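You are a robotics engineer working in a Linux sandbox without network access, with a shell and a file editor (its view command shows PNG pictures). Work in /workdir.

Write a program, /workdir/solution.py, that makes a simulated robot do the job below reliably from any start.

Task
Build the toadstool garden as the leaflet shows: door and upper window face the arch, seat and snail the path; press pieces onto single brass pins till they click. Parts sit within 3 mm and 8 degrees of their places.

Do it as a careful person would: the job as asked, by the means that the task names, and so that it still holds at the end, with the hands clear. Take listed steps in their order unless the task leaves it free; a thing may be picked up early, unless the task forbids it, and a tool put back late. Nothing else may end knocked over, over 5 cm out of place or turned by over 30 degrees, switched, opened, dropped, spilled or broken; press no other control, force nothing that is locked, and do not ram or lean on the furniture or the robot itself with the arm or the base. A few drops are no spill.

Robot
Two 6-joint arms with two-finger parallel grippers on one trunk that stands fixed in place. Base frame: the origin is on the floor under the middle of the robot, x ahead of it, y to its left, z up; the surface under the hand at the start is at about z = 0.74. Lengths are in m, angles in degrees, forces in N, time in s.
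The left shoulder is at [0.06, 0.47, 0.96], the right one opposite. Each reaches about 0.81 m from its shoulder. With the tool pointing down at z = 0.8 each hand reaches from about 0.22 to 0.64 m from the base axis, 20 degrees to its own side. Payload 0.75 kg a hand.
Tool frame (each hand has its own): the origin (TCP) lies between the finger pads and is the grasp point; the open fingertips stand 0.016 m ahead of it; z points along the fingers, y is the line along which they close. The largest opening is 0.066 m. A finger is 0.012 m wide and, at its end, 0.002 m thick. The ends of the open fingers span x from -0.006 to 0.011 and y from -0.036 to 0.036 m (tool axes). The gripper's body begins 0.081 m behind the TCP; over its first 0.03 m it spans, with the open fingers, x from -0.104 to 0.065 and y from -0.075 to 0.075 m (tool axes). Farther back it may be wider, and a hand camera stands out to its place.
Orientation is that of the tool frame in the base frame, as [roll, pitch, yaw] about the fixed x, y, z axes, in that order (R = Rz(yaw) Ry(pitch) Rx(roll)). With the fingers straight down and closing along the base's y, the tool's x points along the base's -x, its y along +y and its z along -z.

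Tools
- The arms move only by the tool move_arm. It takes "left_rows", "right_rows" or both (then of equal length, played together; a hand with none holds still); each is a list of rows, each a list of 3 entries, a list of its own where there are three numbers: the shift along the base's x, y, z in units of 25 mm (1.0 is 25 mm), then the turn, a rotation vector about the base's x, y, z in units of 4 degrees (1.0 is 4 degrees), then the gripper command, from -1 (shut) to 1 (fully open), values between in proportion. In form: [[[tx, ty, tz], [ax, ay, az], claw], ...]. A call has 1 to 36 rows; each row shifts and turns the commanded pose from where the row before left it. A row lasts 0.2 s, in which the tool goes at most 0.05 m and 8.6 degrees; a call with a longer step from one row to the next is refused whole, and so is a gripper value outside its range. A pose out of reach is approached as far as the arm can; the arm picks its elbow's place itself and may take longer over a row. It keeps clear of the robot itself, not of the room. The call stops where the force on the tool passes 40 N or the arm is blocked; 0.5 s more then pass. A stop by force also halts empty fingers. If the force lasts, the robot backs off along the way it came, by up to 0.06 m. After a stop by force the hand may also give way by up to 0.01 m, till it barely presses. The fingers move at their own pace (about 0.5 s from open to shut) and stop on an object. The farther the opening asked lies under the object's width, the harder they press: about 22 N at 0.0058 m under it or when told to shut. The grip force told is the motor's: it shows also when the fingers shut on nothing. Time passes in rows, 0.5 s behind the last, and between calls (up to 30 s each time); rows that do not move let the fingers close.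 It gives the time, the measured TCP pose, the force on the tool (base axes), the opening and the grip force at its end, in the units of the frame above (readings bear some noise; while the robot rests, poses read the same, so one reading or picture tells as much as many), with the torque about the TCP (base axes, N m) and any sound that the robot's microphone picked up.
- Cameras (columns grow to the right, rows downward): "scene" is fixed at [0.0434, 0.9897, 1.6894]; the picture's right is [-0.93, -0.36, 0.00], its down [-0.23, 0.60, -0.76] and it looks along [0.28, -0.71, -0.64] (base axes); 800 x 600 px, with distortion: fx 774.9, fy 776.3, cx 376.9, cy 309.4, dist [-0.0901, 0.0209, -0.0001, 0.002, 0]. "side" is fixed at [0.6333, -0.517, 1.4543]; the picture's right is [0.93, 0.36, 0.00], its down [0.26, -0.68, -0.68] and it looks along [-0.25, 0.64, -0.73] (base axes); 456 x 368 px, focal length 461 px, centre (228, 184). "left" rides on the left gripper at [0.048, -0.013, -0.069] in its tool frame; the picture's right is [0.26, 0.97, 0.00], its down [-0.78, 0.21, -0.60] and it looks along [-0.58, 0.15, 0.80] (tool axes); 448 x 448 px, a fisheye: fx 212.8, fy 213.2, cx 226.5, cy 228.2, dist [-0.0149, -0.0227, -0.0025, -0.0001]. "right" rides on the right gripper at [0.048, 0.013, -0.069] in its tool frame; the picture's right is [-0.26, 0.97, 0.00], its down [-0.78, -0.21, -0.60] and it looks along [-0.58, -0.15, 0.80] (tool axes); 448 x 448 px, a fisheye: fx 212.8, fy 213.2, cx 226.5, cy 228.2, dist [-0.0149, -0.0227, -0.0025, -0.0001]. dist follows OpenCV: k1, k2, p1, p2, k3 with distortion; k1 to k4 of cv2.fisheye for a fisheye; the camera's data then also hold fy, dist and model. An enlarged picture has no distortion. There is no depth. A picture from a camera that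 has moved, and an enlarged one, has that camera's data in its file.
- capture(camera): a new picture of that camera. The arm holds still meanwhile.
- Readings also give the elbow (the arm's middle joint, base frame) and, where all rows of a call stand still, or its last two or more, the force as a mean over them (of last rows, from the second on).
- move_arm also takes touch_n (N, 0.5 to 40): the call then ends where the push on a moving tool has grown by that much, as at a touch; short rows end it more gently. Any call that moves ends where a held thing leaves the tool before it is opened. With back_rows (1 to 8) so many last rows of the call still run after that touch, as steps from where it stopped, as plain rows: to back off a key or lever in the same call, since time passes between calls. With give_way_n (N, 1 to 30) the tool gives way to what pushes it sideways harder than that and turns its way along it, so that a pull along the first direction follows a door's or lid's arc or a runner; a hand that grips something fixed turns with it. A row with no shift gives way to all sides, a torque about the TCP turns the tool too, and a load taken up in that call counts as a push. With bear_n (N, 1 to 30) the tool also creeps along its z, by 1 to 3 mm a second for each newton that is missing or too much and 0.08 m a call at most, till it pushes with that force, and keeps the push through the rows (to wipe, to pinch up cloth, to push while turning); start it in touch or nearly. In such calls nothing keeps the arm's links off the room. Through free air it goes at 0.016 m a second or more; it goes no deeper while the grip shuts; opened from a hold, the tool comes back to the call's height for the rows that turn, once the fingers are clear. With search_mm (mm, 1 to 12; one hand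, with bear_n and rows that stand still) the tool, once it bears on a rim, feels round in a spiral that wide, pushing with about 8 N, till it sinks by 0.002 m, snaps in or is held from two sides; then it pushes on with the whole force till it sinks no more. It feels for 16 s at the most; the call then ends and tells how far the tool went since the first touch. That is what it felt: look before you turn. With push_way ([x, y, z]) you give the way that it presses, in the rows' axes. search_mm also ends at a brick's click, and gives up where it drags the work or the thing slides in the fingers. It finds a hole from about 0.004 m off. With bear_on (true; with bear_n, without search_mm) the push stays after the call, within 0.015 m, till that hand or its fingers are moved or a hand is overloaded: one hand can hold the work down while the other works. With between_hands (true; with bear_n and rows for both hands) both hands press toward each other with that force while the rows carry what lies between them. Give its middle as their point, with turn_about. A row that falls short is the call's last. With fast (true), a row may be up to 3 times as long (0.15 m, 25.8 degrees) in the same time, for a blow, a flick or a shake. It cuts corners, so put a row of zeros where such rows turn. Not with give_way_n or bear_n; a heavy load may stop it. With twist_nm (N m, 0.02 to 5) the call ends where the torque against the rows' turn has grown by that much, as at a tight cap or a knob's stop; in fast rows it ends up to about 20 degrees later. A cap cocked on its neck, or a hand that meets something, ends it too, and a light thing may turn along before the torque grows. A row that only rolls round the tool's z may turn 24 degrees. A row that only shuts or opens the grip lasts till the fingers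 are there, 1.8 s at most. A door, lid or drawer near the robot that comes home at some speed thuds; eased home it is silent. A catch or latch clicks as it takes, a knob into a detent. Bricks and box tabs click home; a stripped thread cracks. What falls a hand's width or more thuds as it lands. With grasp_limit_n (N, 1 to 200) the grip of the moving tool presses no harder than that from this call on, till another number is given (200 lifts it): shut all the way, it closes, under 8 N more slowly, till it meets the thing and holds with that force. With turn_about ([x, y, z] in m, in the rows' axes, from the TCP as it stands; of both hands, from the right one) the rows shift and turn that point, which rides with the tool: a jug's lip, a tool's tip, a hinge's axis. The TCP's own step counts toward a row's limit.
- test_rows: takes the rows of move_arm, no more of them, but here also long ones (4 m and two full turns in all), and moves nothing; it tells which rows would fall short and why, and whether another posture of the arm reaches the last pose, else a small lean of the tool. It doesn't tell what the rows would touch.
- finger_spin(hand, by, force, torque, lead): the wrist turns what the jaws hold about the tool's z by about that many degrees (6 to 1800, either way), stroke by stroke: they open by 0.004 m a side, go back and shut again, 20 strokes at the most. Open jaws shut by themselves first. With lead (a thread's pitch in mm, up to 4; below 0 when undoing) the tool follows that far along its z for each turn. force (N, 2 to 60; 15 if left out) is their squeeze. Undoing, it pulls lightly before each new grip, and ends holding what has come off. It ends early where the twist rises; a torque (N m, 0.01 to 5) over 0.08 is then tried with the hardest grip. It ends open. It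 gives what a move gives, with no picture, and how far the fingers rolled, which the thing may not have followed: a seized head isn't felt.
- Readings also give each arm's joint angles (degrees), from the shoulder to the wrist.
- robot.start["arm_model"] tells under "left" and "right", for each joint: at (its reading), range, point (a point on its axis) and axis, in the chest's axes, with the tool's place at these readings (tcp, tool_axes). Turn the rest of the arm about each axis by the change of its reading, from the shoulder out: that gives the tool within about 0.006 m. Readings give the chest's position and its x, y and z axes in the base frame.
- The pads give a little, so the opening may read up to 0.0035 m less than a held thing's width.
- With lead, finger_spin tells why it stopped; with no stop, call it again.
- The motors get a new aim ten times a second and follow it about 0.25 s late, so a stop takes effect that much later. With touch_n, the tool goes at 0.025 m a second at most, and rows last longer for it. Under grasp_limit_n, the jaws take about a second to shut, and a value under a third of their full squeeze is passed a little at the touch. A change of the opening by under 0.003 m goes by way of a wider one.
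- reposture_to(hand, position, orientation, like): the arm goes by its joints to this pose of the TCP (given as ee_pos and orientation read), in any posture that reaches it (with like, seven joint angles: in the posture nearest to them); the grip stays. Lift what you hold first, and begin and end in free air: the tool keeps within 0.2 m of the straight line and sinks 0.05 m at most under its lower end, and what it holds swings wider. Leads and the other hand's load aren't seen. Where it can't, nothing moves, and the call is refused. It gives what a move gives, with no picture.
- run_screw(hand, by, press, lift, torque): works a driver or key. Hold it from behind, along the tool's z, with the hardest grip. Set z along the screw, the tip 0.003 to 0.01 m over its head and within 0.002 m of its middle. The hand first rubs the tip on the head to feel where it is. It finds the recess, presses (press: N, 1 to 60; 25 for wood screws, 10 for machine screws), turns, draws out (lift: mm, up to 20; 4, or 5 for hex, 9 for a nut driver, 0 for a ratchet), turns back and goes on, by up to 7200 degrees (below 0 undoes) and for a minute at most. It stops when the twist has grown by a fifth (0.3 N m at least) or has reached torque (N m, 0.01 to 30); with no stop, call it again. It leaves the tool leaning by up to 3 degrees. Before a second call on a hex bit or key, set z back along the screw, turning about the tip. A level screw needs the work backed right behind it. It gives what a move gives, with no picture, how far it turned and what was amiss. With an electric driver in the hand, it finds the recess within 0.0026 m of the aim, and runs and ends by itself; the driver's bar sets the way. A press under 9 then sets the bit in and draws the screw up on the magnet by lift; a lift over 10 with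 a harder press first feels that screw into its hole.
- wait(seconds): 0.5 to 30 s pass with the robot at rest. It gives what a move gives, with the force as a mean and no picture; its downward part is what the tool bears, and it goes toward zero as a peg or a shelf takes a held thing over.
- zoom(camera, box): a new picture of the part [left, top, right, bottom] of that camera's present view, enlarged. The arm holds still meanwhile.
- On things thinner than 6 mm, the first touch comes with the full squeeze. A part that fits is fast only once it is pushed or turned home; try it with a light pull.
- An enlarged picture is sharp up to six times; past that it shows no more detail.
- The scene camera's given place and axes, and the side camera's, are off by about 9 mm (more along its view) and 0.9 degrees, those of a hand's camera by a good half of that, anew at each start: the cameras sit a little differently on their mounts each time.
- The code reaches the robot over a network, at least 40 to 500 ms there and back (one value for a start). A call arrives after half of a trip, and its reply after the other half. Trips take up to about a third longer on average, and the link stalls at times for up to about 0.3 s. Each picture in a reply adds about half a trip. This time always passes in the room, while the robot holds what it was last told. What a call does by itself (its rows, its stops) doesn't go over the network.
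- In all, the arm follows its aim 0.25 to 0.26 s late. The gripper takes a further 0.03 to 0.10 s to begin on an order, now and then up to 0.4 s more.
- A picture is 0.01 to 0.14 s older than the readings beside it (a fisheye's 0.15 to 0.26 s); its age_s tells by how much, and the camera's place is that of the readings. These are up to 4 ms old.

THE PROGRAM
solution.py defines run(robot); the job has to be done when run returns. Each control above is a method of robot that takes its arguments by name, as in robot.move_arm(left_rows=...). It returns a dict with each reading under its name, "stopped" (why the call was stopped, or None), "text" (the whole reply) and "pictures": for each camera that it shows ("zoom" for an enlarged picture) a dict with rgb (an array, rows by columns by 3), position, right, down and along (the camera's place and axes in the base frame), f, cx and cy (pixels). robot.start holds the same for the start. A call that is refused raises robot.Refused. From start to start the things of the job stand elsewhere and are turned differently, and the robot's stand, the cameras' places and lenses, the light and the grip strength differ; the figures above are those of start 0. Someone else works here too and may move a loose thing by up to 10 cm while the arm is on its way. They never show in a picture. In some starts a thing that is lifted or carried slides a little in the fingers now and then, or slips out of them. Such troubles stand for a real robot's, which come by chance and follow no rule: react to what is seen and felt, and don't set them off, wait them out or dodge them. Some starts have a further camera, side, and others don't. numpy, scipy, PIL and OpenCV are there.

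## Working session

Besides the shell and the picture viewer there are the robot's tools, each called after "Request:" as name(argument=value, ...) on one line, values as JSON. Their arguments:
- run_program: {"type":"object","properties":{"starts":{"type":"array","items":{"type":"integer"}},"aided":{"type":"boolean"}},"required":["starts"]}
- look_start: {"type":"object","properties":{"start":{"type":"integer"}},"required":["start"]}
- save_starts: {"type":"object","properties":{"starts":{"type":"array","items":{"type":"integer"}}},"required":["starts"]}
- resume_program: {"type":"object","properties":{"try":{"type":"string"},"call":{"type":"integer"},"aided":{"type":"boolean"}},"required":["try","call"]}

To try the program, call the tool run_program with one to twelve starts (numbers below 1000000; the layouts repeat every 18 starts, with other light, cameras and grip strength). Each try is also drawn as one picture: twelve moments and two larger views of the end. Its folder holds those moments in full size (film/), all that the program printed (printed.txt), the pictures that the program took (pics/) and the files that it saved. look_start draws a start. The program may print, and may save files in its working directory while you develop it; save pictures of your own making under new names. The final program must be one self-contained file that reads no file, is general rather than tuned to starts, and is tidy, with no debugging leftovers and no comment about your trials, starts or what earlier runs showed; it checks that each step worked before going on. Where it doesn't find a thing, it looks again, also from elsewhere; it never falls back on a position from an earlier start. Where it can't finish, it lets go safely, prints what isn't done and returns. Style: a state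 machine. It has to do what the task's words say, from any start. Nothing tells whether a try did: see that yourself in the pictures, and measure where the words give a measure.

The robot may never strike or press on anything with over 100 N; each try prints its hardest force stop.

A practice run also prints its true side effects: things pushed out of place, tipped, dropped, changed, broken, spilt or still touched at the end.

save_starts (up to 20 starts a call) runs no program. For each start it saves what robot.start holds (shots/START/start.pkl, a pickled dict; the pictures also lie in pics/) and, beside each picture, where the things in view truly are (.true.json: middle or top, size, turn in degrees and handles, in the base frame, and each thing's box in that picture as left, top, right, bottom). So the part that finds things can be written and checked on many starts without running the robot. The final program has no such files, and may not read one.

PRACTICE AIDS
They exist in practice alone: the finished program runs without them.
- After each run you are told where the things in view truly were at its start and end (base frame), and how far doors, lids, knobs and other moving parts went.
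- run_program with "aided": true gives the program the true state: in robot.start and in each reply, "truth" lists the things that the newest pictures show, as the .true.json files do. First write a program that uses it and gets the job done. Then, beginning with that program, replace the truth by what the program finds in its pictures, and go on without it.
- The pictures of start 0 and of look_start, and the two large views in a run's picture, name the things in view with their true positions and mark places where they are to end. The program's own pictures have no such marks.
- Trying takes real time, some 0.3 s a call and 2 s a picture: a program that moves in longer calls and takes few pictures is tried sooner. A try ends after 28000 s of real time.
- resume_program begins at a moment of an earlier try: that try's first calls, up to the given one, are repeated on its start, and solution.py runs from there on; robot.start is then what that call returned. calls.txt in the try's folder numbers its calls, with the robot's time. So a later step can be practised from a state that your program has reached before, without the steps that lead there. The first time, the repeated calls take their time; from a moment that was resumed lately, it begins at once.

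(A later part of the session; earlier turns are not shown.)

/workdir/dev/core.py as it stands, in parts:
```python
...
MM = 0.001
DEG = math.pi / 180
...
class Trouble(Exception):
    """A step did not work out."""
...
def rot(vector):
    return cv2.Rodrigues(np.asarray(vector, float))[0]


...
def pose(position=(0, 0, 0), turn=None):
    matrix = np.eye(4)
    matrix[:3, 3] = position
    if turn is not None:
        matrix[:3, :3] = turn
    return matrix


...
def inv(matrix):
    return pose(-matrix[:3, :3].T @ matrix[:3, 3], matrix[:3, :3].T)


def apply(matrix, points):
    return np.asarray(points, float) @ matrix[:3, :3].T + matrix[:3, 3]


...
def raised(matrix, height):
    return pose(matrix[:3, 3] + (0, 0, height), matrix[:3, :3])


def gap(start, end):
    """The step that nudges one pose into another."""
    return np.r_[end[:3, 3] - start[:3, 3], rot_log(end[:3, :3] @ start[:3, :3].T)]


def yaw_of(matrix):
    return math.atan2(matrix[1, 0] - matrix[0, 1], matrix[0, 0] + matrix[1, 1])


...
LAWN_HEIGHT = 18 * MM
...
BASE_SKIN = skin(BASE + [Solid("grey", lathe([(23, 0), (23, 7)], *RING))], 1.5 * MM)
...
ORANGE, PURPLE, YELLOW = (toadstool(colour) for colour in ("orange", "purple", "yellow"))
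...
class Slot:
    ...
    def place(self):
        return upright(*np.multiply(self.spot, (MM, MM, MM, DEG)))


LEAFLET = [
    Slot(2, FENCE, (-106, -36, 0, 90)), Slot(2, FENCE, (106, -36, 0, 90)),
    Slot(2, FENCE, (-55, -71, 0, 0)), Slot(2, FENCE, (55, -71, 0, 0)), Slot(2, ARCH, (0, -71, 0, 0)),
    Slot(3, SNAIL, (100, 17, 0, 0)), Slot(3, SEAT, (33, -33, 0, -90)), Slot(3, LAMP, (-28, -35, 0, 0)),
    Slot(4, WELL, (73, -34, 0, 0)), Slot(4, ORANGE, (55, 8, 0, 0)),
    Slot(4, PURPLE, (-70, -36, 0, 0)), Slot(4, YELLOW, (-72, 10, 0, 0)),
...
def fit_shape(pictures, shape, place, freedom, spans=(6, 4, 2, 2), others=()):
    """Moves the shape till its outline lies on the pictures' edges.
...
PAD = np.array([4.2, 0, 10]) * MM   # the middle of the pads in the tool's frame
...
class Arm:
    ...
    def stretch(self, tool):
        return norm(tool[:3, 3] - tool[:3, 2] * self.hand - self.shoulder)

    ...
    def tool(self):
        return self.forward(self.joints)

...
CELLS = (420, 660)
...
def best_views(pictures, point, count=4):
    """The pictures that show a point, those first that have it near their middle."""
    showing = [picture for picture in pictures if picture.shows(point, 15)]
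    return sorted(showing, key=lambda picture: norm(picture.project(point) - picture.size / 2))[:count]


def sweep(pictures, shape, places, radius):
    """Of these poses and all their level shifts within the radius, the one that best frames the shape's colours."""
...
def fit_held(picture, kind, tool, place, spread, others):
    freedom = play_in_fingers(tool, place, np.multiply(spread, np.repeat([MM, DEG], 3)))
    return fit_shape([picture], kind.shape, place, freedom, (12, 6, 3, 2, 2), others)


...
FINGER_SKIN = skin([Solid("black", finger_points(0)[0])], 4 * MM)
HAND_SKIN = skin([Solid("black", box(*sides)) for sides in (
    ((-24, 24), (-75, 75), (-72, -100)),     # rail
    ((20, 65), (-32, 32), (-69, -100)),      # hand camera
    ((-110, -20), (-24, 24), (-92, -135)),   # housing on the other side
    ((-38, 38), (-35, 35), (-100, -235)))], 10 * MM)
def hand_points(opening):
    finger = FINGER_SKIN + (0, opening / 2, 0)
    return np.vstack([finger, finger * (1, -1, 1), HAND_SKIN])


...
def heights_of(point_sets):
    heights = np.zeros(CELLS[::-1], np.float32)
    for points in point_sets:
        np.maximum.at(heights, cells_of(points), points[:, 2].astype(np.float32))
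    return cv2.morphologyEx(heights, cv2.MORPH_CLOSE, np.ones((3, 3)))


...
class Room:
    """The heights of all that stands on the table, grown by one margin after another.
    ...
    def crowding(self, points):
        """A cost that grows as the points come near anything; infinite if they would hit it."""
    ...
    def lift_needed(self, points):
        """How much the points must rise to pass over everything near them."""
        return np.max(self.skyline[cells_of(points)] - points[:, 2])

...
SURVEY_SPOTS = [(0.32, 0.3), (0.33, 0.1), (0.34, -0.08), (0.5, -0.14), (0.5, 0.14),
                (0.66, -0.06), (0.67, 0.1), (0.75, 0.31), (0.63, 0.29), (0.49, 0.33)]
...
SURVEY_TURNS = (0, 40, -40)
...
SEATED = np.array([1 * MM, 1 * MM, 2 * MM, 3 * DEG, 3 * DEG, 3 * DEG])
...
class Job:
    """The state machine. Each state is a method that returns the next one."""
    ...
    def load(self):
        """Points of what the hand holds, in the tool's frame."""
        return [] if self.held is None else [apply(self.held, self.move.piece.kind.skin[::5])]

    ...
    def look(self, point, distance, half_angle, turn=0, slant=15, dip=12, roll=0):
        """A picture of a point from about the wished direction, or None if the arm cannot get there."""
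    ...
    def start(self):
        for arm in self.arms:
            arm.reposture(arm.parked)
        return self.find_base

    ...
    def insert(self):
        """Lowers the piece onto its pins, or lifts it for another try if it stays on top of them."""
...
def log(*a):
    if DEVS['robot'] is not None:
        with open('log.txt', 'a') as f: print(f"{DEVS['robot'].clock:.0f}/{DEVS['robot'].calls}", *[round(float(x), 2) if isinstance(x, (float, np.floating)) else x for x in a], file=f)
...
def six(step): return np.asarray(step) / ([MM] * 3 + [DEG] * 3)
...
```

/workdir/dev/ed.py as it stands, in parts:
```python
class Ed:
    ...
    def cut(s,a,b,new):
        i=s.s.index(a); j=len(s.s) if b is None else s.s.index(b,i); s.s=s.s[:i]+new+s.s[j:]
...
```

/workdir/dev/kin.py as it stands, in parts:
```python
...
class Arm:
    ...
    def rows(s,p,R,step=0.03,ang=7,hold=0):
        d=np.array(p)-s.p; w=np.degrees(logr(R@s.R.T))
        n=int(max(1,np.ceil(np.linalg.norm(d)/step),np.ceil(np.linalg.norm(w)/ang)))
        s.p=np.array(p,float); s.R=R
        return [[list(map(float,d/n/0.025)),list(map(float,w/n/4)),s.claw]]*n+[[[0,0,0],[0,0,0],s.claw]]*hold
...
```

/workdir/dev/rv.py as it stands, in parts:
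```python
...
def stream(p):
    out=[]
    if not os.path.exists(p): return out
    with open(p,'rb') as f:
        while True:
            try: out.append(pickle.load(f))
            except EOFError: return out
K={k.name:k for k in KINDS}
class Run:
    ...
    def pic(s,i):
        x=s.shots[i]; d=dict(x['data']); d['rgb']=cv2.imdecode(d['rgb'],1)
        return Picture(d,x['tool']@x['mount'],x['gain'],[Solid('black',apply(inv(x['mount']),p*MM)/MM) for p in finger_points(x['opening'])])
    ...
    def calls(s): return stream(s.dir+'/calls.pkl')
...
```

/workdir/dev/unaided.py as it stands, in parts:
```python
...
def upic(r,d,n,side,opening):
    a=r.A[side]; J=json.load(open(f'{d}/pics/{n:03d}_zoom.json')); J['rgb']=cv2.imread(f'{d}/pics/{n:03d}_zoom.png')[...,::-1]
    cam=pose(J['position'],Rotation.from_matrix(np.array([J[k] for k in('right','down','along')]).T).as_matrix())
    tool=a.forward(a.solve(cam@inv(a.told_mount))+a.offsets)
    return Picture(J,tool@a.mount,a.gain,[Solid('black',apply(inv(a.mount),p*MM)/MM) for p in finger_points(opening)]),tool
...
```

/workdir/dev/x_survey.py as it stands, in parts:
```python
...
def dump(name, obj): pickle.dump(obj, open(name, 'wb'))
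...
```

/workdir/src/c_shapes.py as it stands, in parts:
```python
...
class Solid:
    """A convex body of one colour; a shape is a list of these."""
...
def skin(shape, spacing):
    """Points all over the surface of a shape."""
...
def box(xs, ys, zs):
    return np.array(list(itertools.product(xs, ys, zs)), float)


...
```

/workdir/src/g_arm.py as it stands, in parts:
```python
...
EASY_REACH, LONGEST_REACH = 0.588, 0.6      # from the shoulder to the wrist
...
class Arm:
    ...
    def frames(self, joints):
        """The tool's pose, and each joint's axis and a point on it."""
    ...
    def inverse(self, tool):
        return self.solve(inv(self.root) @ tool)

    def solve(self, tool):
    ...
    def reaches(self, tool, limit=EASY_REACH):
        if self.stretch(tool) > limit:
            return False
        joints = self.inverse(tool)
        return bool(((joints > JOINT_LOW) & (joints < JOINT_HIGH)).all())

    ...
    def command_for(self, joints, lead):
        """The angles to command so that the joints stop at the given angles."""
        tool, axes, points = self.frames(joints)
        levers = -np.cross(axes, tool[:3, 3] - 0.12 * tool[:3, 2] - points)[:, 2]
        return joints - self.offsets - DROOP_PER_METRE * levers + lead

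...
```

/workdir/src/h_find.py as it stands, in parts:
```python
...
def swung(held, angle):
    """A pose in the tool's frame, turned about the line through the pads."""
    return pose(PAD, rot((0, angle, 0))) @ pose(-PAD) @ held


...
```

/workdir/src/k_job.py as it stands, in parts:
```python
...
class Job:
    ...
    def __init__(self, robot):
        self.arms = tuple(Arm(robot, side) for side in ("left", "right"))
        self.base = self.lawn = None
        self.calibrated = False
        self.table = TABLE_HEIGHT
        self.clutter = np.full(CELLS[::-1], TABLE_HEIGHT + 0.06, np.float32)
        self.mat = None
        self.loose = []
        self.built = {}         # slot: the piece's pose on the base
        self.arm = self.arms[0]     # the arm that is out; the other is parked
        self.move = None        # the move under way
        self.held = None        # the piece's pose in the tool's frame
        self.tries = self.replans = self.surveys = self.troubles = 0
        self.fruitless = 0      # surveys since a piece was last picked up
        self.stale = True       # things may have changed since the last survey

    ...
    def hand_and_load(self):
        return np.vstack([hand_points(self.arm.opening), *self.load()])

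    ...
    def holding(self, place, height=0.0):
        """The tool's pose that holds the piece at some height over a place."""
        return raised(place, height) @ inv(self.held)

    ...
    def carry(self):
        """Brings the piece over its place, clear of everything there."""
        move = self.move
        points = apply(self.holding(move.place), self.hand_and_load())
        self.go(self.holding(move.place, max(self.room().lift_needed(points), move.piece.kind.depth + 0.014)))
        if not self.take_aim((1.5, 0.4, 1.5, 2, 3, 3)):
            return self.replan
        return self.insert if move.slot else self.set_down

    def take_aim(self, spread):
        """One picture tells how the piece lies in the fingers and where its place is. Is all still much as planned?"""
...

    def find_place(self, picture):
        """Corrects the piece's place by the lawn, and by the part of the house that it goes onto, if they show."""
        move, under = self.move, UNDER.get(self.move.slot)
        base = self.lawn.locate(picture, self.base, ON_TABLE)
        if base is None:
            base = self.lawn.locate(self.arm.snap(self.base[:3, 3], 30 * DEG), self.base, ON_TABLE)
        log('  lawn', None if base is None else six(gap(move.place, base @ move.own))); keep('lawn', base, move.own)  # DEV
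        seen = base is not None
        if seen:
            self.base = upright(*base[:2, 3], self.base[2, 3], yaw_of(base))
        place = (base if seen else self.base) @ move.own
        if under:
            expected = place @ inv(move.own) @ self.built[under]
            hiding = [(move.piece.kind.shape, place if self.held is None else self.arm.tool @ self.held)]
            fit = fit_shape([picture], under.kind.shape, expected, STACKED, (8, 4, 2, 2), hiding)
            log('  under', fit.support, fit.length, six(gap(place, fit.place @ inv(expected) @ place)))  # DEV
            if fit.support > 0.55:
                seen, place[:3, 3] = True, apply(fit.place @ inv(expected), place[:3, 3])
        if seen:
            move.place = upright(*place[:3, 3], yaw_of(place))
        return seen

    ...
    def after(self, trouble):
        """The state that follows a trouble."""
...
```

View /workdir/dev/v.png

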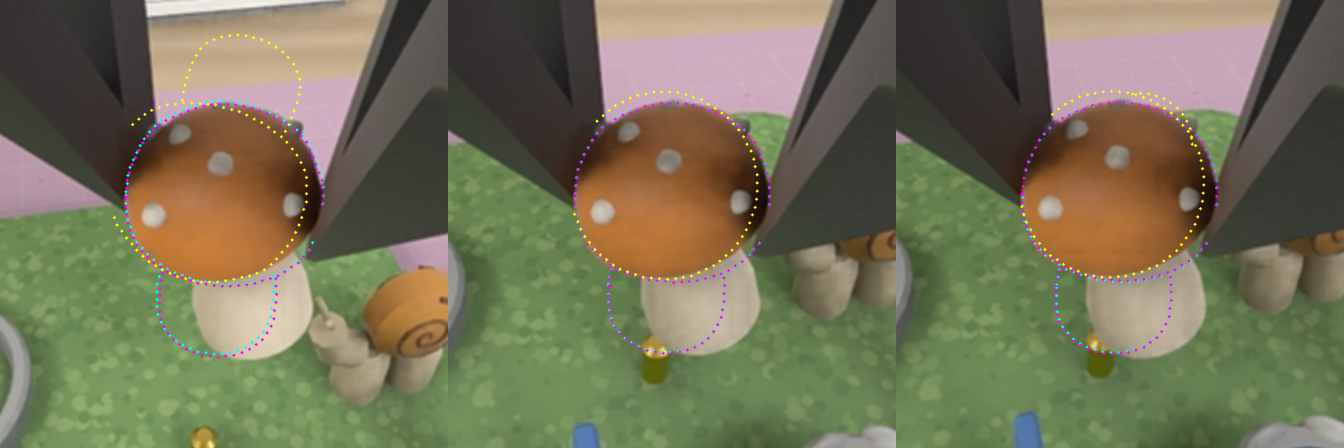

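```bash
cd /workdir/dev && cat > /tmp/clr.py <<'E'
import sys; sys.path.insert(0,'/workdir/dev')
from unaided import *
from scipy.spatial import cKDTree
DENSE=skin([Solid("black", box(*sides)) for sides in (((-24, 24), (-75, 75), (-72, -100)),((20, 65), (-32, 32), (-69, -100)),((-110, -20), (-24, 24), (-92, -135)))],2*MM)
for run,st,n,kind,drop in ((27,96,502,PURPLE,.02),(27,96,569,PURPLE,.02),(27,96,669,PURPLE,None),(28,111,577,YELLOW,.02),(28,111,596,YELLOW,0)):
    r=Run(29,st); d=f'/workdir/runs/{run:03d}_start{st}'; p,tool=upic(r,d,n,'right',.026)
    slot=[s for s in LEAFLET if s.kind is kind][0]; tilt=math.atan2(-tool[2,0],-tool[2,2])/DEG
    built=[s for s in LEAFLET if s.step<=slot.step and s is not slot and s.kind is not YELLOW]
    t=raised(tool,-(drop if drop is not None else apply(tool,PAD)[2]-r.base[2,3]-.024))
    pts=[apply(r.base@s.place,s.kind.skin) for s in built]
    room=Room(heights_of(pts+[apply(r.base,BASE_SKIN)]),np.zeros(CELLS[::-1],np.float32),r.base[2,3]-LAWN_HEIGHT,None)
    print(st,n,'tilt',round(tilt,1),'stretch',round(r.A['right'].stretch(t),3),'pad z',round((apply(t,PAD)[2]-r.base[2,3])/MM,1),'crowd',room.crowding(apply(t,hand_points(.032))))
    for name,H in(('body',DENSE),('finger',hand_points(.026)[:2*len(FINGER_SKIN)])):
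        T=cKDTree(apply(t,H))
        for s,q in zip(built,pts):
            dd,i=T.query(q); k=dd.argmin()
            if dd[k]<.012: print('   ',name,s.kind.name,round(dd[k]/MM,1),(H[i[k]]/MM).round())
print(len(HAND_SKIN),len(FINGER_SKIN))
E
python /tmp/clr.py; cat ../src/c_shapes.py | sed -n 1,61p
```

```text
96 502 tilt 39.4 stretch 0.595 pad z 25.6 crowd 4.0
    body arch 4.1 [ 57.  16. -69.]
    finger fence 7.0 [ 18.  27. -11.]
    finger arch 10.5 [ 29.  24. -42.]
    finger lamp 2.1 [ 17. -19. -37.]
96 569 tilt 39.4 stretch 0.591 pad z 21.0 crowd inf
    body arch 1.9 [ 52.  10. -69.]
    finger fence 0.7 [17. 25. -8.]
    finger arch 7.4 [ 29.  20. -42.]
    finger lamp 0.6 [ 21. -18. -30.]
96 669 tilt 40.0 stretch 0.593 pad z 24.0 crowd inf
    body arch 2.4 [ 56.  13. -69.]
    finger fence 1.8 [17. 25. -8.]
    finger arch 9.3 [ 29.  20. -42.]
    finger lamp 0.5 [ 25. -19. -33.]
111 577 tilt 29.1 stretch 0.593 pad z 22.9 crowd 4.0
    finger purple toadstool 3.8 [ 20.  27. -15.]
111 596 tilt 26.7 stretch 0.598 pad z 24.8 crowd 2.25
    finger purple toadstool 4.9 [17. 25. -8.]
1030 652
# ---------------------------------------------------------------- shapes

class Solid:
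    """A convex body of one colour; a shape is a list of these."""

    def __init__(self, colour, millimetres):
        points = np.asarray(millimetres, float) * MM
        hull = ConvexHull(points)
        self.colour = colour
        self.points = points[hull.vertices]
        self.planes = np.unique(hull.equations.round(6), axis=0).astype(np.float32)
        self.faces = points[hull.simplices]

    def entry(self, origin, rays):
        """How far along each ray the solid begins; infinite for a miss."""
        slope = rays.astype(np.float32) @ self.planes[:, :3].T
        room = -(self.planes @ np.append(origin, 1).astype(np.float32))
        reach = room / np.where(slope == 0, 1e-12, slope)
        enter = np.where(slope < 0, reach, -np.inf).max(1)
        leave = np.where(slope >= 0, reach, np.inf).min(1)
        return np.where(enter < leave, enter, np.inf)


def skin(shape, spacing):
    """Points all over the surface of a shape."""
    points = []
    for face in np.concatenate([solid.faces for solid in shape]):
        count = int(norm(face - np.roll(face, 1, 0), axis=1).max() / spacing) + 1
        points.append(face[0] + (np.c_[np.triu_indices(count + 1)] / count) @ (face[1] - face[2], face[2] - face[0]))
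    points = np.vstack(points)
    return points[np.unique((points / spacing).round(), axis=0, return_index=True)[1]]


def lathe(profile, x=0.0, y=0.0, sides=24):
    """Points of a body turned about the vertical through (x, y), from (radius, height) pairs."""
    angles = np.arange(sides) * 2 * math.pi / sides
    swell = 2 / (1 + math.cos(math.pi / sides))
    return np.array([(x + r * swell * math.cos(a), y + r * swell * math.sin(a), z)
                     for r, z in profile for a in angles])


def box(xs, ys, zs):
    return np.array(list(itertools.product(xs, ys, zs)), float)


def slab(length, width, corner, low, high):
    return np.vstack([lathe([(corner, low), (corner, high)], x, y, 40)
                      for x in (corner - length / 2, length / 2 - corner)
                      for y in (corner - width / 2, width / 2 - corner)])


def rod(start, end, radius, sides=12):
    start, way = np.array(start, float), np.subtract(end, start)
    turn = Rotation.align_vectors([way], [(0, 0, 1)])[0].as_matrix()
    return lathe([(radius, 0), (radius, norm(way))], sides=sides) @ turn.T + start


def brass_pin(x, y, z=0.0):
    return Solid("brass", lathe([(2.5, z), (2.5, z + 7.8), (1.3, z + 9)], x, y, 12))
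```

```bash
cd /workdir && python - <<'E'
import glob,re,collections,numpy as np
S=collections.defaultdict(list); R=collections.Counter(); N=collections.Counter(); rows=[]
for f in sorted(glob.glob('runs/02[23569]_*/log.txt')):
    k=None
    for l in open(f):
        m=re.search(r'(ITEM|REPLAN) ([a-z ]+?) (\(|aside)',l)
        if m: k=m[2].split()[-1] if 'toad' in m[2] else m[2]; N[k]+= m[3]=='(' and m[1]=='ITEM'; item=l.strip()
        m=re.search(r' held ([\d.]+) (\d+)',l)
        if m: S[k].append(float(m[1]))
        if 'RETRY' in l: R[k]+=1; rows.append((f[5:17],item))
for k,v in S.items(): print(f'{k:14s} n={N[k]} retries={R[k]}',np.percentile(v,[0,1,3,10,50]).round(2))
for f,i in rows: print(f,re.sub(r'from \[.*?\]','',i)[:110])
E
```

```text
fence          n=156 retries=11 [0.51 0.59 0.64 0.7  0.85]
arch           n=39 retries=1 [0.53 0.59 0.61 0.65 0.75]
snail          n=38 retries=1 [0.62 0.64 0.66 0.69 0.76]
seat           n=38 retries=1 [0.66 0.68 0.72 0.76 0.92]
lamp           n=39 retries=2 [0.51 0.55 0.56 0.61 0.73]
well           n=39 retries=2 [0.55 0.56 0.58 0.6  0.73]
toadstool      n=118 retries=3 [0.35 0.52 0.62 0.66 0.77]
tea light      n=39 retries=1 [0.56 0.61 0.63 0.7  0.9 ]
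tree           n=74 retries=5 [0.3  0.32 0.41 0.44 0.54]
lower storey   n=40 retries=0 [0.73 0.76 0.77 0.79 0.84]
upper storey   n=42 retries=0 [0.79 0.79 0.82 0.87 0.91]
roof           n=38 retries=1 [0.54 0.62 0.63 0.66 0.8 ]
small cap      n=38 retries=1 [0.56 0.56 0.57 0.59 0.66]
022_start55/ 938/795 ITEM small cap (0, 32, 137, 0)  left [0.  0.  8.5] tilt 30.0 cost 1.59
022_start57/ 416/242 ITEM arch (0, -71, 0, 0)  right [ 0.  0. 28.] tilt 40.0 cost 6.81
022_start59/ 240/147 ITEM fence (-55, -71, 0, 0)  right [18.  0. 17.] tilt 40.0 cost 5.17
022_start59/ 295/201 ITEM fence (-106, -36, 0, 90)  right [-18.   0.  17.] tilt 46.0 cost 10.58
022_start59/ 295/201 ITEM fence (-106, -36, 0, 90)  right [-18.   0.  17.] tilt 46.0 cost 10.58
022_start60/ 223/120 ITEM fence (55, -71, 0, 0)  right [18.  0. 17.] tilt 10.0 cost 1.29
022_start60/ 223/120 ITEM fence (55, -71, 0, 0)  right [18.  0. 17.] tilt 10.0 cost 1.29
023_start65/ 282/166 ITEM fence (55, -71, 0, 0)  right [18.  0. 17.] tilt 30.0 cost 4.39
023_start65/ 706/496 ITEM purple toadstool (-70, -36, 0, 0)  left [ 0.  0. 24.] tilt 10.0 cost 1.47
023_start65/ 770/554 ITEM yellow toadstool (-72, 10, 0, 0)  left [ 0.  0. 24.] tilt 10.0 cost 0.0
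023_start66/ 525/407 ITEM orange toadstool (55, 8, 0, 0)  right [ 0.  0. 24.] tilt 49.0 cost 7.8
023_start68/ 409/244 ITEM snail (100, 17, 0, 0)  right [ 3.  0. 22.] tilt 30.0 cost 2.62
023_start69/ 713/515 ITEM tea light (0, 32, 0, 0)  left [ 0.  0. 16.] tilt 20.0 cost 3.86
023_start74/ 842/619 ITEM tree (85, 60, 0, 0)  left [ 0.  0. 17.] tilt 40.0 cost 9.8
025_start75/ 498/309 ITEM seat (33, -33, 0, -90)  right [ 0.   0.  15.5] tilt 0.0 cost 3.39
025_start75/ 852/560 ITEM tree (85, 60, 0, 0)  right [ 0.  0. 17.] tilt 20.0 cost 0.51
025_start80/ 253/148 ITEM fence (-106, -36, 0, 90)  right [-18.   0.  17.] tilt 40.0 cost 6.79
025_start80/ 253/148 ITEM fence (-106, -36, 0, 90)  right [-18.   0.  17.] tilt 40.0 cost 6.79
025_start80/ 253/148 ITEM fence (-106, -36, 0, 90)  right [-18.   0.  17.] tilt 40.0 cost 6.79
025_start84/ 880/568 ITEM tree (-88, 58, 0, 0)  left [ 0.  0. 17.] tilt 30.0 cost 3.17
025_start85/ 818/682 ITEM roof (0, 32, 84, 0)  left [ 0.  0. 45.] tilt 49.0 cost 4.38
026_start88/ 483/348 ITEM lamp (-28, -35, 0, 0)  right [ 0.   0.  14.5] tilt 40.0 cost 8.33
026_start88/ 570/427 ITEM well (73, -34, 0, 0)  right [ 0.  0. 14.] tilt 20.0 cost 4.33
026_start89/ 597/369 ITEM well (73, -34, 0, 0)  right [ 0.  0. 14.] tilt 20.0 cost 7.62
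026_start89/ 803/528 ITEM tree (-88, 58, 0, 0)  left [ 0.  0. 17.] tilt 0.0 cost 0.69
026_start91/ 241/147 ITEM fence (55, -71, 0, 0)  right [-18.   0.  17.] tilt 20.0 cost 2.54
026_start92/ 627/390 ITEM lamp (-28, -35, 0, 0)  left [ 0.   0.  14.5] tilt 40.0 cost 4.87
026_start92/ 950/641 ITEM tree (85, 60, 0, 0)  left [ 0.  0. 17.] tilt 40.0 cost 9.09
029_start111 271/155 ITEM fence (-55, -71, 0, 0)  left [-18.   0.  17.] tilt 20.0 cost 2.81
```

```bash
cd /workdir/dev && python - <<'E'
from rv import *
r=Run(29,111); print(r.start['arm_model']['right']['range'])
n=0; mx=[]
for d in sorted(glob.glob('/workdir/runs/02[23569]_*')):
    c=stream(d+'/calls.pkl'); k=sum('out of reach' in x[2]['text'] for x in c); n+=k
    q=[x[2][s+'_joint angles'][1] for x in c for s in('left','right') if s+'_joint angles' in x[2]]; mx.append(max(q))
print(n,np.round(sorted(mx)[-10:],1))
E
cat ed.py; cat build.py
```

```text
[[-175.0, 175.0], [-104.0, 70.0], [0.0, 0.0], [2.0, 178.0], [-175.0, 175.0], [-105.0, 126.0], [-175.0, 175.0]]
0 [69.4 69.4 69.5 69.6 69.7 69.7 69.8 69.9 70.6 70.8]
class Ed:
    def __init__(s,p): s.p='/workdir/'+p; s.s=open(s.p).read()
    def __enter__(s): return s
    def __call__(s,a,b):
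        assert s.s.count(a)==1,(s.s.count(a),a); s.s=s.s.replace(a,b)
    def cut(s,a,b,new):
        i=s.s.index(a); j=len(s.s) if b is None else s.s.index(b,i); s.s=s.s[:i]+new+s.s[j:]
    def __exit__(s,t,*a):
        if t is None: open(s.p,'w').write(s.s)
import glob,sys,os
os.chdir('/workdir')
core=''.join(open(f).read() for f in sorted(glob.glob('src/*.py')))
dev=open('dev/hooks.py').read()
open('dev/core.py','w').write(core+dev)
if sys.argv[1:]==['final']:
    open('solution.py','w').write(''.join(l for l in core.splitlines(True) if not l.rstrip().endswith('# DEV')).rstrip('\n')+'\n')
elif len(sys.argv)>1:
    open('solution.py','w').write(core+dev+''.join('\n\n'+open(f).read() for f in sys.argv[1:] if f!='dev'))
```

```bash
cd /workdir/dev && python - <<'E'
from ed import Ed
with Ed('src/g_arm.py') as e:
    e('''                raise Trouble("the arm was stopped: " + self.reply["stopped"])
''','''                raise Trouble("the arm was stopped: " + self.reply["stopped"])
            if "out of reach" in self.reply["text"]:
                self.guess_aim()
                raise Trouble("the arm is at the end of its reach")
''')
    e('''    def follow(self, path, trimmed=False):
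''','''    def guess_aim(self):
        """Takes the commanded pose to be the one that holds the arm where it is."""
        self.aim = self.frames(self.command_for(self.joints, self.lead))[0]

    def follow(self, path, trimmed=False):
''')
    e('''        if self.aim_guessed:
            self.aim, self.aim_guessed = self.frames(self.command_for(self.joints, self.lead))[0], False
''','''        if self.aim_lost:
            self.guess_aim()
            self.aim_lost = False
''')
    e('self.aim_guessed = False','self.aim_lost = False')
    e('self.aim, self.aim_guessed = self.read_pose, True','self.aim, self.aim_lost = self.read_pose, True')
    e('''                self.guess_aim()
                raise''','''                self.guess_aim()
                self.aim_lost = True
                raise''')
    e('''        change, before = self.solve(command) - self.solve(self.aim), self.joints
''','''        if norm(command[:3, 3] - self.tool[:3, 3]) > LONGEST_URGE:
            raise Trouble("the hand does not follow")
        change, before = self.solve(command) - self.solve(self.aim), self.joints
''')
    e('''FULL_OPENING = 66 * MM
''','''LONGEST_URGE = 70 * MM      # by which a fine command may lead the hand
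FULL_OPENING = 66 * MM
''')
with Ed('src/h_find.py') as e:
    e('''    """Fits a piece that may lie turned or reversed between the pads, or has slid down and swung about them."""
''','''    """Fits a piece that may lie turned, reversed or rolled between the pads, or has slid down and swung about them."""
''')
    e('''    for slide in np.arange(-4, 26, 4) * MM:
''','''    if not kind.period:
        ahead = np.cross(tool[:3, 1], (0, 0, 1))
        groups.append([pads @ pose(turn=rot(ahead * roll * DEG)) @ inv(pads) @ tool @ swung(held, angle * DEG)
                       for roll in range(-30, 31, 5) for angle in range(-16, 17, 8)])
    for slide in np.arange(-4, 26, 4) * MM:
''')
with Ed('src/i_room.py') as e:
    e('''(max(0.01 - clearance, 0) / 0.004) ** 2''','''(max(0.01 - clearance, 0) / 0.0033) ** 2''')
    e('''    own: np.ndarray = None      # the place on the base, if the move ends there
''','''    own: np.ndarray = None      # the place on the base, if the move ends there
    tool: np.ndarray = None     # the pose in which the hand is meant to end
''')
with Ed('src/k_job.py') as e:
    e('''        self.move, move.own = move, inv(self.base) @ move.place
''','''        self.move, move.own, move.tool = move, inv(self.base) @ move.place, move.place @ move.grasp.after.tool
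''')
    e('detour.cost + 5 + 10 * piece.detours < move.cost','detour.cost + 5 + 2 * piece.detours ** 2 < move.cost')
    e('''        if not self.take_aim((1.5, 0.4, 1.5, 2, 3, 3)):
''','''        self.take_aim((1.5, 0.4, 1.5, 2, 3, 3))
        if not self.as_planned():
''')
    e('''        if not self.take_aim((1, 0.3, 1, 1, 2, 1)):
''','''        self.take_aim((1, 0.3, 1, 1, 2, 1))
        if not self.as_planned():
''')
    e('''where its place is. Is all still much as planned?"""''','''where its place is."""''')
    e('''        planned, place = self.holding(move.place), arm.tool @ self.held
''','''        place = arm.tool @ self.held
''')
    e('''yaw_of(inv(move.place) @ planned @ self.held))''','''yaw_of(inv(move.place) @ move.tool @ self.held))''')
    e('''        change = gap(planned, self.holding(move.place))
        return norm(change[:3]) < 6 * MM and norm(change[3:]) < 6 * DEG
''','''
    def as_planned(self):
        """Whether the hand can still bring the piece to its place in much the pose that was chosen."""
        tool = self.holding(self.move.place)
        change = gap(self.move.tool, tool)
        log('  change', six(change), self.arm.stretch(tool) / MM, self.arm.inverse(tool)[1] / DEG)  # DEV
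        return norm(change[:3]) < 6 * MM and norm(change[3:]) < 6 * DEG and self.arm.reaches(tool, LONGEST_REACH)
''')
    e('''does not go into its place")
        return self.insert
''','''does not go into its place")
        return self.insert if self.as_planned() else self.replan
''')
E
python build.py && python unaided.py && python - <<'E'
from rv import *
mx=[]
for d in sorted(glob.glob('/workdir/runs/02[3569]_*')):
    n,s=int(d.split('/')[-1][:3]),int(d.split('_start')[1]); L=[l for l in open(d+'/log.txt') if 'steer' in l]
    import re
    v=[np.linalg.norm([float(x) for x in re.findall(r'\[(.*?)\]',l)[1].split()]) for l in L]; mx.append(max(v))
print(np.round(sorted(mx)[-10:],1))
E
```

```text
484 19.58711551758537 0.3076324 135 [ 0.18  0.04  0.4   1.    0.25 -1.28] slipped 0.7939207 140 [-0.11  0.26  0.65 16.14 -0.12 -5.11] foot [55.62  7.83 46.66]
486 20.362306620917444 0.3538352 132 [-0.02  0.    0.16  0.22  0.33 -0.18] slipped 0.7795309 139 [-0.35  0.27  0.47 15.05 -0.35 -4.69] foot [55.86  5.32 20.32]
500 20.3687929473961 0.34361315 134 [-0.05  0.08  0.07  0.14  0.77 -0.17] slipped 0.7719581 139 [-0.24  0.24  0.19 14.26  1.44 -4.69] foot [56.15  3.83 20.38]
[22.2 22.2 22.3 22.4 22.5 22.8 24.  24.4 24.4 25.6]
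```

View /workdir/dev/v.png

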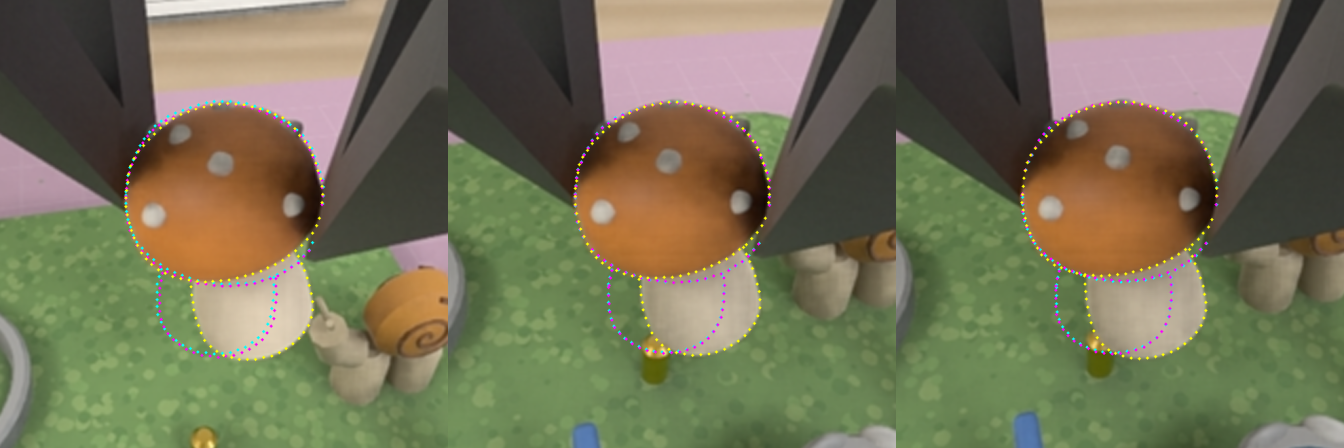

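```bash
cd /workdir/dev && python - <<'E'
from rv import *
v=[]
for d in sorted(glob.glob('/workdir/runs/02[3569]_*')):
    for name,kw,rep in stream(d+'/calls.pkl'):
        if name=='move_arm':
            rows=list(kw.values())[0]
            if len(rows)==1 or (len(rows)==2 and rows[0]==rows[1]): v.append((np.linalg.norm(np.sum([r[0] for r in rows],0))*25,np.linalg.norm(np.sum([r[1] for r in rows],0))*4,len(rows)))
v=np.array(v); print(len(v),np.sort(v[:,0])[-12:].round(),np.sort(v[:,1])[-12:].round(1),(v[:,2]==2).sum())
E
nproc; (git -C /workdir status >/dev/null 2>&1 || true); cat > /tmp/p.sh <<'E'
cd /workdir/dev
python plan2.py "[(26,86),(26,87),(26,88),(26,89),(26,90),(26,91)]" > /tmp/p1.txt 2>&1 &
python plan2.py "[(26,92),(26,94),(26,95),(25,79),(25,80),(25,81)]" > /tmp/p2.txt 2>&1 &
python plan2.py "[(25,82),(25,83),(25,84),(25,85),(29,96),(29,111)]" > /tmp/p3.txt 2>&1 &
wait; cat /tmp/p[123].txt | sed 's/\[.*\] //'
E
bash /tmp/p.sh
```

```text
13135 [26. 26. 26. 27. 27. 28. 29. 29. 34. 34. 35. 38.] [3.2 3.2 3.2 3.3 3.3 3.4 3.6 3.8 4.1 4.1 4.1 4.3] 0
2
86 19 19 wel10@8 tre^16@14 low>1@15 40s
87 19 19 fen>11@3 pur>2@10 yel>1@11 tre^18@14 45s
88 19 19 fen10@2 fen>9@3 sea>8@6 lam>2@7 wel>9@8 pur>2@10 24s
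89 19 19 fen>7@3 wel11@8 tre10@14 15s
90 19 19 fen>4@3 sea>5@6 lam10@7 wel11@8 12s
91 19 19 sna>29@5 sea>8@6 lam>2@7 tre^13@14 12s
92 19 19 fen>8@3 arc>7@4 sea>8@6 wel10@8 pur>2@10 tre>5@14 23s
94 19 19 fen>8@3 arc>3@4 sna>8@5 sea>2@6 wel>6@8 25s
95 19 19 fen10@3 14s
79 19 19 fen>6@3 16s
80 19 19 fen9@3 tea>4@12 tre>4@14 17s
81 19 19 fen>8@3 sea11@6 lam>2@7 pur>2@10 yel>0@11 upp13@16 21s
82 19 19 fen13@3 16s
83 19 19 fen>5@2 fen11@3 arc>4@4 sna>2@5 sea>9@6 22s
84 19 19 fen>9@3 ora9@9 tea>6@12 upp>2@16 22s
85 19 19 sea>7@6 upp>0@16 16s
96 19 19 fen>14@3 sea>5@6 wel10@8 pur>3@10 yel>1@11 tre>3@14 24s
111 19 19 fen>3@3 arc>7@4 sna10@5 yel>0@11 16s
```

```bash
cd /workdir/dev && python - <<'E'
from ed import Ed
with Ed('src/g_arm.py') as e:
    e('''        if norm(command[:3, 3] - self.tool[:3, 3]) > LONGEST_URGE:
''','''        if norm(gap(self.aim, command)[:3]) > LONGEST_URGE:
''')
    e('''LONGEST_URGE = 70 * MM      # by which a fine command may lead the hand
''','''LONGEST_URGE = 55 * MM      # a fine move that asks for more has lost track of the hand
''')
with Ed('src/i_room.py') as e:
    e('''    tool: np.ndarray = None     # the pose in which the hand is meant to end
''','')
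with Ed('src/k_job.py') as e:
    e('''        self.move, move.own, move.tool = move, inv(self.base) @ move.place, move.place @ move.grasp.after.tool
''','''        self.move, move.own = move, inv(self.base) @ move.place
''')
    e('''        self.held = None        # the piece's pose in the tool's frame
''','''        self.held = None        # the piece's pose in the tool's frame
        self.planned = None     # the tool's pose in which the move is meant to end
''')
    e('''        move = self.move
        points = apply(self.holding(move.place), self.hand_and_load())
''','''        move, self.planned = self.move, self.holding(self.move.place)
        points = apply(self.planned, self.hand_and_load())
''')
    e('inv(move.place) @ move.tool @ self.held','inv(move.place) @ self.planned @ self.held')
    e.cut('''        """Whether the hand can still bring''','''
    def find_place''','''        """Whether the hand will end in much the pose that was chosen for it."""
        change = gap(self.planned, self.holding(self.move.place))
        log('  change', six(change), self.arm.inverse(self.holding(self.move.place))[1] / DEG)  # DEV
        return norm(change[:3]) < 6 * MM and norm(change[3:]) < 6 * DEG
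''')
E
python build.py final && diff ../backup/final_a.py ../solution.py
```

```text
694a695
> LONGEST_URGE = 55 * MM      # a fine move that asks for more has lost track of the hand
736c737
<         self.aim_guessed = False
---
>         self.aim_lost = False
829a831,834
>             if "out of reach" in self.reply["text"]:
>                 self.guess_aim()
>                 self.aim_lost = True
>                 raise Trouble("the arm is at the end of its reach")
833c838
<         self.aim, self.aim_guessed = self.read_pose, True
---
>         self.aim, self.aim_lost = self.read_pose, True
835a841,844
>     def guess_aim(self):
>         """Takes the commanded pose to be the one that holds the arm where it is."""
>         self.aim = self.frames(self.command_for(self.joints, self.lead))[0]
> 
859a869,870
>         if norm(gap(self.aim, command)[:3]) > LONGEST_URGE:
>             raise Trouble("the hand does not follow")
968,969c979,981
<         if self.aim_guessed:
<             self.aim, self.aim_guessed = self.frames(self.command_for(self.joints, self.lead))[0], False
---
>         if self.aim_lost:
>             self.guess_aim()
>             self.aim_lost = False
1133c1145
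<     """Fits a piece that may lie turned or reversed between the pads, or has slid down and swung about them."""
---
>     """Fits a piece that may lie turned, reversed or rolled between the pads, or has slid down and swung about them."""
1136a1149,1152
>     if not kind.period:
>         ahead = np.cross(tool[:3, 1], (0, 0, 1))
>         groups.append([pads @ pose(turn=rot(ahead * roll * DEG)) @ inv(pads) @ tool @ swung(held, angle * DEG)
>                        for roll in range(-30, 31, 5) for angle in range(-16, 17, 8)])
1311c1327
<         return (max(0.01 - clearance, 0) / 0.004) ** 2 + 5 * within[:, 0].sum()
---
>         return (max(0.01 - clearance, 0) / 0.0033) ** 2 + 5 * within[:, 0].sum()
1556a1573
>         self.planned = None     # the tool's pose in which the move is meant to end
1754c1771
<                 if detour.cost + 5 + 10 * piece.detours < move.cost:
---
>                 if detour.cost + 5 + 2 * piece.detours ** 2 < move.cost:
1833,1834c1850,1851
<         move = self.move
<         points = apply(self.holding(move.place), self.hand_and_load())
---
>         move, self.planned = self.move, self.holding(self.move.place)
>         points = apply(self.planned, self.hand_and_load())
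1836c1853,1854
<         if not self.take_aim((1.5, 0.4, 1.5, 2, 3, 3)):
---
>         self.take_aim((1.5, 0.4, 1.5, 2, 3, 3))
>         if not self.as_planned():
1841c1859
<         """One picture tells how the piece lies in the fingers and where its place is. Is all still much as planned?"""
---
>         """One picture tells how the piece lies in the fingers and where its place is."""
1845c1863
<         planned, place = self.holding(move.place), arm.tool @ self.held
---
>         place = arm.tool @ self.held
1857c1875
<             turn = upright(0, 0, 0, yaw_of(inv(move.place) @ planned @ self.held))
---
>             turn = upright(0, 0, 0, yaw_of(inv(move.place) @ self.planned @ self.held))
1859c1877,1880
<         change = gap(planned, self.holding(move.place))
---
> 
>     def as_planned(self):
>         """Whether the hand will end in much the pose that was chosen for it."""
>         change = gap(self.planned, self.holding(self.move.place))
1886c1907,1908
<         if not self.take_aim((1, 0.3, 1, 1, 2, 1)):
---
>         self.take_aim((1, 0.3, 1, 1, 2, 1))
>         if not self.as_planned():
1933c1955
<         return self.insert
---
>         return self.insert if self.as_planned() else self.replan
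```

```bash
cd /workdir/dev && python build.py && cat > /tmp/roll.py <<'E'
import sys; sys.path.insert(0,'/workdir/dev')
from rv import *
n=0
for d in sorted(glob.glob(sys.argv[1])):
    r=Run(int(d.split('/')[-1][:3]),int(d.split('_start')[1])); seen=None
    for t,i,a in r.keep:
        if t=='held' and not K[a[0]].period:
            k=K[a[0]]; p=r.pic(i); tool=r.shots[i]['tool']; held=inv(tool)@a[1]
            fit=fit_held(p,k,tool,a[1],(1,.3,1,1,2,1),[])
            if fit.support<.75:
                n+=1; pads=pose(apply(tool,PAD)); ahead=np.cross(tool[:3,1],(0,0,1))
                pl=[pads@pose(turn=rot(ahead*roll*DEG))@inv(pads)@tool@swung(held,an*DEG) for roll in range(-30,31,5) for an in range(-16,17,8)]
                s=fit_held(p,k,tool,sweep([p],k.shape,pl,3*MM),(4,.5,4,3,8,4),[])
                if s.support>fit.support+.07: print(d[-12:],i,k.name,round(fit.support,2),round(s.support,2),six(gap(held@pose(k.core),inv(tool)@s.place@pose(k.core))),flush=True)
print(n)
E
python /tmp/roll.py '/workdir/runs/02[59]_*' > /tmp/r1.txt & python /tmp/roll.py '/workdir/runs/026_*'; wait; cat /tmp/r1.txt
```

```text
/026_start94 159 small cap 0.58 0.66 [ 0.2  -0.09  1.24  2.47  8.7   0.25]
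110
/029_start96 89 orange toadstool 0.64 0.72 [-0.55 -0.08  1.68  0.54  1.39  0.42]
157
```

```bash
cd /workdir/dev && sed -n '/^class Slot/,$p' ../src/d_kit.py; cat > /tmp/built.py <<'E'
import sys; sys.path.insert(0,'/workdir/dev')
from rv import *
out=[]
for d in sorted(glob.glob(sys.argv[1])):
    r=Run(int(d.split('/')[-1][:3]),int(d.split('_start')[1]))
    S=[x for x in r.keep if x[0]=='survey']
    for t,i,a in S[1:3]:
        pics=[r.pic(n) for n in range(i-19,i+1)]; base=a[1]; built={LEAFLET[n]:p for n,p in a[2].items()}
        for slot in LEAFLET[:17]:
            place=base@built.get(slot,slot.place)
            others=[(s.kind.shape,base@p) for s,p in built.items() if s is not slot and norm((base@p-place)[:2,3])<.1]
            fit=fit_shape(best_views(pics,apply(place,slot.kind.core)),slot.kind.shape,place,SEATED,(4,2),others)
            out.append((d[-12:],i,slot.kind.name,slot in built,fit.support,fit.length))
pickle.dump(out,open(sys.argv[2],'wb'))
E
python /tmp/built.py '/workdir/runs/02[359]_*' /tmp/b1.pkl & python /tmp/built.py '/workdir/runs/02[46]_*' /tmp/b2.pkl; wait; python - <<'E'
import pickle,numpy as np,collections
o=pickle.load(open('/tmp/b1.pkl','rb'))+pickle.load(open('/tmp/b2.pkl','rb'))
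for k in dict.fromkeys(x[2] for x in o):
    a=sorted((round(x[4],2),x[5]) for x in o if x[2]==k and x[3]); b=sorted(round(x[4],2) for x in o if x[2]==k and not x[3])
    print(f'{k:17s}',len(a),[(float(s),l) for s,l in a[:4]],'| empty',len(b),np.array(b[-4:]))
E
```

```text
class Slot:
    """Where a piece belongs: the leaflet's step, and x, y, z and yaw on the base."""
    step: int
    kind: Kind
    spot: tuple

    @property
    def place(self):
        return upright(*np.multiply(self.spot, (MM, MM, MM, DEG)))


LEAFLET = [
    Slot(2, FENCE, (-106, -36, 0, 90)), Slot(2, FENCE, (106, -36, 0, 90)),
    Slot(2, FENCE, (-55, -71, 0, 0)), Slot(2, FENCE, (55, -71, 0, 0)), Slot(2, ARCH, (0, -71, 0, 0)),
    Slot(3, SNAIL, (100, 17, 0, 0)), Slot(3, SEAT, (33, -33, 0, -90)), Slot(3, LAMP, (-28, -35, 0, 0)),
    Slot(4, WELL, (73, -34, 0, 0)), Slot(4, ORANGE, (55, 8, 0, 0)),
    Slot(4, PURPLE, (-70, -36, 0, 0)), Slot(4, YELLOW, (-72, 10, 0, 0)),
    Slot(5, TEA_LIGHT, (*RING, 0, 0)), Slot(5, TREE, (-88, 58, 0, 0)), Slot(5, TREE, (85, 60, 0, 0)),
]
HOUSE = [Slot(6, LOWER, (*RING, 0, 0)), Slot(7, UPPER, (*RING, 40, 0)),
         Slot(8, ROOF, (*RING, 84, 0)), Slot(9, CAP, (*RING, 137, 0))]
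LEAFLET += HOUSE
UNDER = dict(zip(HOUSE[1:], HOUSE))


fence             120 [(0.44999998807907104, 418), (0.49000000953674316, 375), (0.7300000190734863, 251), (0.75, 330)] | empty 16 [0.03 0.04 0.05 0.06]
arch              28 [(0.800000011920929, 325), (0.8100000023841858, 334), (0.8199999928474426, 292), (0.8199999928474426, 294)] | empty 6 [0.01 0.01 0.01 0.02]
snail             24 [(0.6700000166893005, 395), (0.6800000071525574, 175), (0.6899999976158142, 311), (0.6899999976158142, 346)] | empty 10 [0.01 0.01 0.02 0.02]
seat              21 [(0.75, 307), (0.8199999928474426, 283), (0.8399999737739563, 250), (0.8399999737739563, 261)] | empty 13 [0. 0. 0. 0.]
lamp              19 [(0.7900000214576721, 164), (0.7900000214576721, 216), (0.8399999737739563, 309), (0.8399999737739563, 316)] | empty 15 [0.02 0.02 0.04 0.04]
well              18 [(0.7200000286102295, 269), (0.7300000190734863, 277), (0.7300000190734863, 289), (0.75, 276)] | empty 16 [0.01 0.03 0.03 0.07]
orange toadstool  13 [(0.7300000190734863, 309), (0.8500000238418579, 184), (0.8799999952316284, 86), (0.8799999952316284, 167)] | empty 21 [0.01 0.01 0.01 0.01]
purple toadstool  14 [(0.7099999785423279, 277), (0.7599999904632568, 255), (0.8100000023841858, 256), (0.8399999737739563, 264)] | empty 20 [0.01 0.01 0.01 0.01]
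yellow toadstool  14 [(0.6100000143051147, 146), (0.7900000214576721, 149), (0.8299999833106995, 304), (0.8700000047683716, 263)] | empty 20 [0.04 0.04 0.04 0.04]
tea light         12 [(0.0, 0), (0.0, 0), (0.0, 0), (0.0, 0)] | empty 22 [0.32 0.34 0.35 0.43]
tree              24 [(0.6800000071525574, 332), (0.699999988079071, 416), (0.7099999785423279, 408), (0.7200000286102295, 311)] | empty 44 [0.19 0.21 0.22 0.22]
lower storey      9 [(0.49000000953674316, 544), (0.6000000238418579, 482), (0.6600000262260437, 287), (0.6800000071525574, 383)] | empty 25 [0.03 0.03 0.04 0.78]
upper storey      2 [(0.8999999761581421, 618), (0.9200000166893005, 254)] | empty 32 [0.14 0.15 0.84 0.89]
```

```bash
cd /workdir/dev && cat > /tmp/lk.py <<'E'
import sys; sys.path.insert(0,'/workdir/dev')
from rv import *
for d in sorted(glob.glob('/workdir/runs/02[569]_*')):
    r=Run(int(d.split('/')[-1][:3]),int(d.split('_start')[1])); j=Job(types.SimpleNamespace(start=r.start)); j.arms=tuple(r.A.values()); j.base=r.base; j.table=r.base[2,3]-LAWN_HEIGHT
    j.built={s:s.place for s in LEAFLET}; j.clutter[:]=0; room=j.room(); res=[]
    def go(tool,opening=None): res.append((round(float(room.lift_needed(apply(tool,hand_points(FULL_OPENING))))/MM),round((tool[2,3]-j.table)/MM)))
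    j.go=go
    for arm in j.arms:
        j.arm=arm; arm.snap=lambda *a:1
        for turn in SURVEY_TURNS:
            for x,y in SURVEY_SPOTS: j.look(np.array([x,y*arm.sign,j.table+.01]),.33,24,turn,slant=27)
    print(d[-8:],len(res),sorted(res)[-4:],min(h for _,h in res))
E
python /tmp/lk.py
```

```text
_start75 60 [(44, 179), (49, 170), (55, 160), (57, 157)] 129
_start78 60 [(3, 163), (23, 198), (23, 198), (35, 180)] 132
_start79 60 [(18, 187), (33, 176), (38, 167), (67, 148)] 143
_start80 60 [(-16, 218), (15, 140), (23, 194), (28, 175)] 133
_start81 60 [(27, 195), (37, 177), (37, 186), (38, 167)] 134
_start82 60 [(15, 188), (19, 197), (23, 169), (44, 169)] 137
_start83 60 [(-5, 225), (2, 209), (5, 170), (31, 170)] 142
_start84 60 [(9, 157), (27, 193), (33, 184), (49, 167)] 140
_start85 60 [(1, 142), (11, 166), (22, 194), (42, 166)] 134
_start86 60 [(9, 181), (23, 163), (23, 189), (48, 163)] 163
_start87 60 [(27, 195), (36, 186), (45, 168), (46, 168)] 130
_start88 60 [(36, 166), (43, 180), (53, 162), (57, 152)] 134
_start89 60 [(7, 184), (9, 135), (10, 175), (24, 193)] 134
_start90 60 [(11, 183), (24, 192), (28, 164), (34, 164)] 135
_start91 60 [(22, 163), (31, 191), (41, 182), (43, 173)] 136
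_start92 60 [(9, 164), (32, 182), (32, 190), (50, 164)] 154
_start94 60 [(-12, 133), (-9, 196), (24, 176), (90, 134)] 133
_start95 60 [(-22, 166), (21, 195), (23, 176), (31, 139)] 134
start108 60 [(8, 186), (21, 195), (28, 167), (31, 167)] 132
start111 60 [(35, 188), (40, 179), (43, 169), (46, 169)] 137
_start96 60 [(-1, 169), (14, 207), (23, 199), (47, 170)] 138
```

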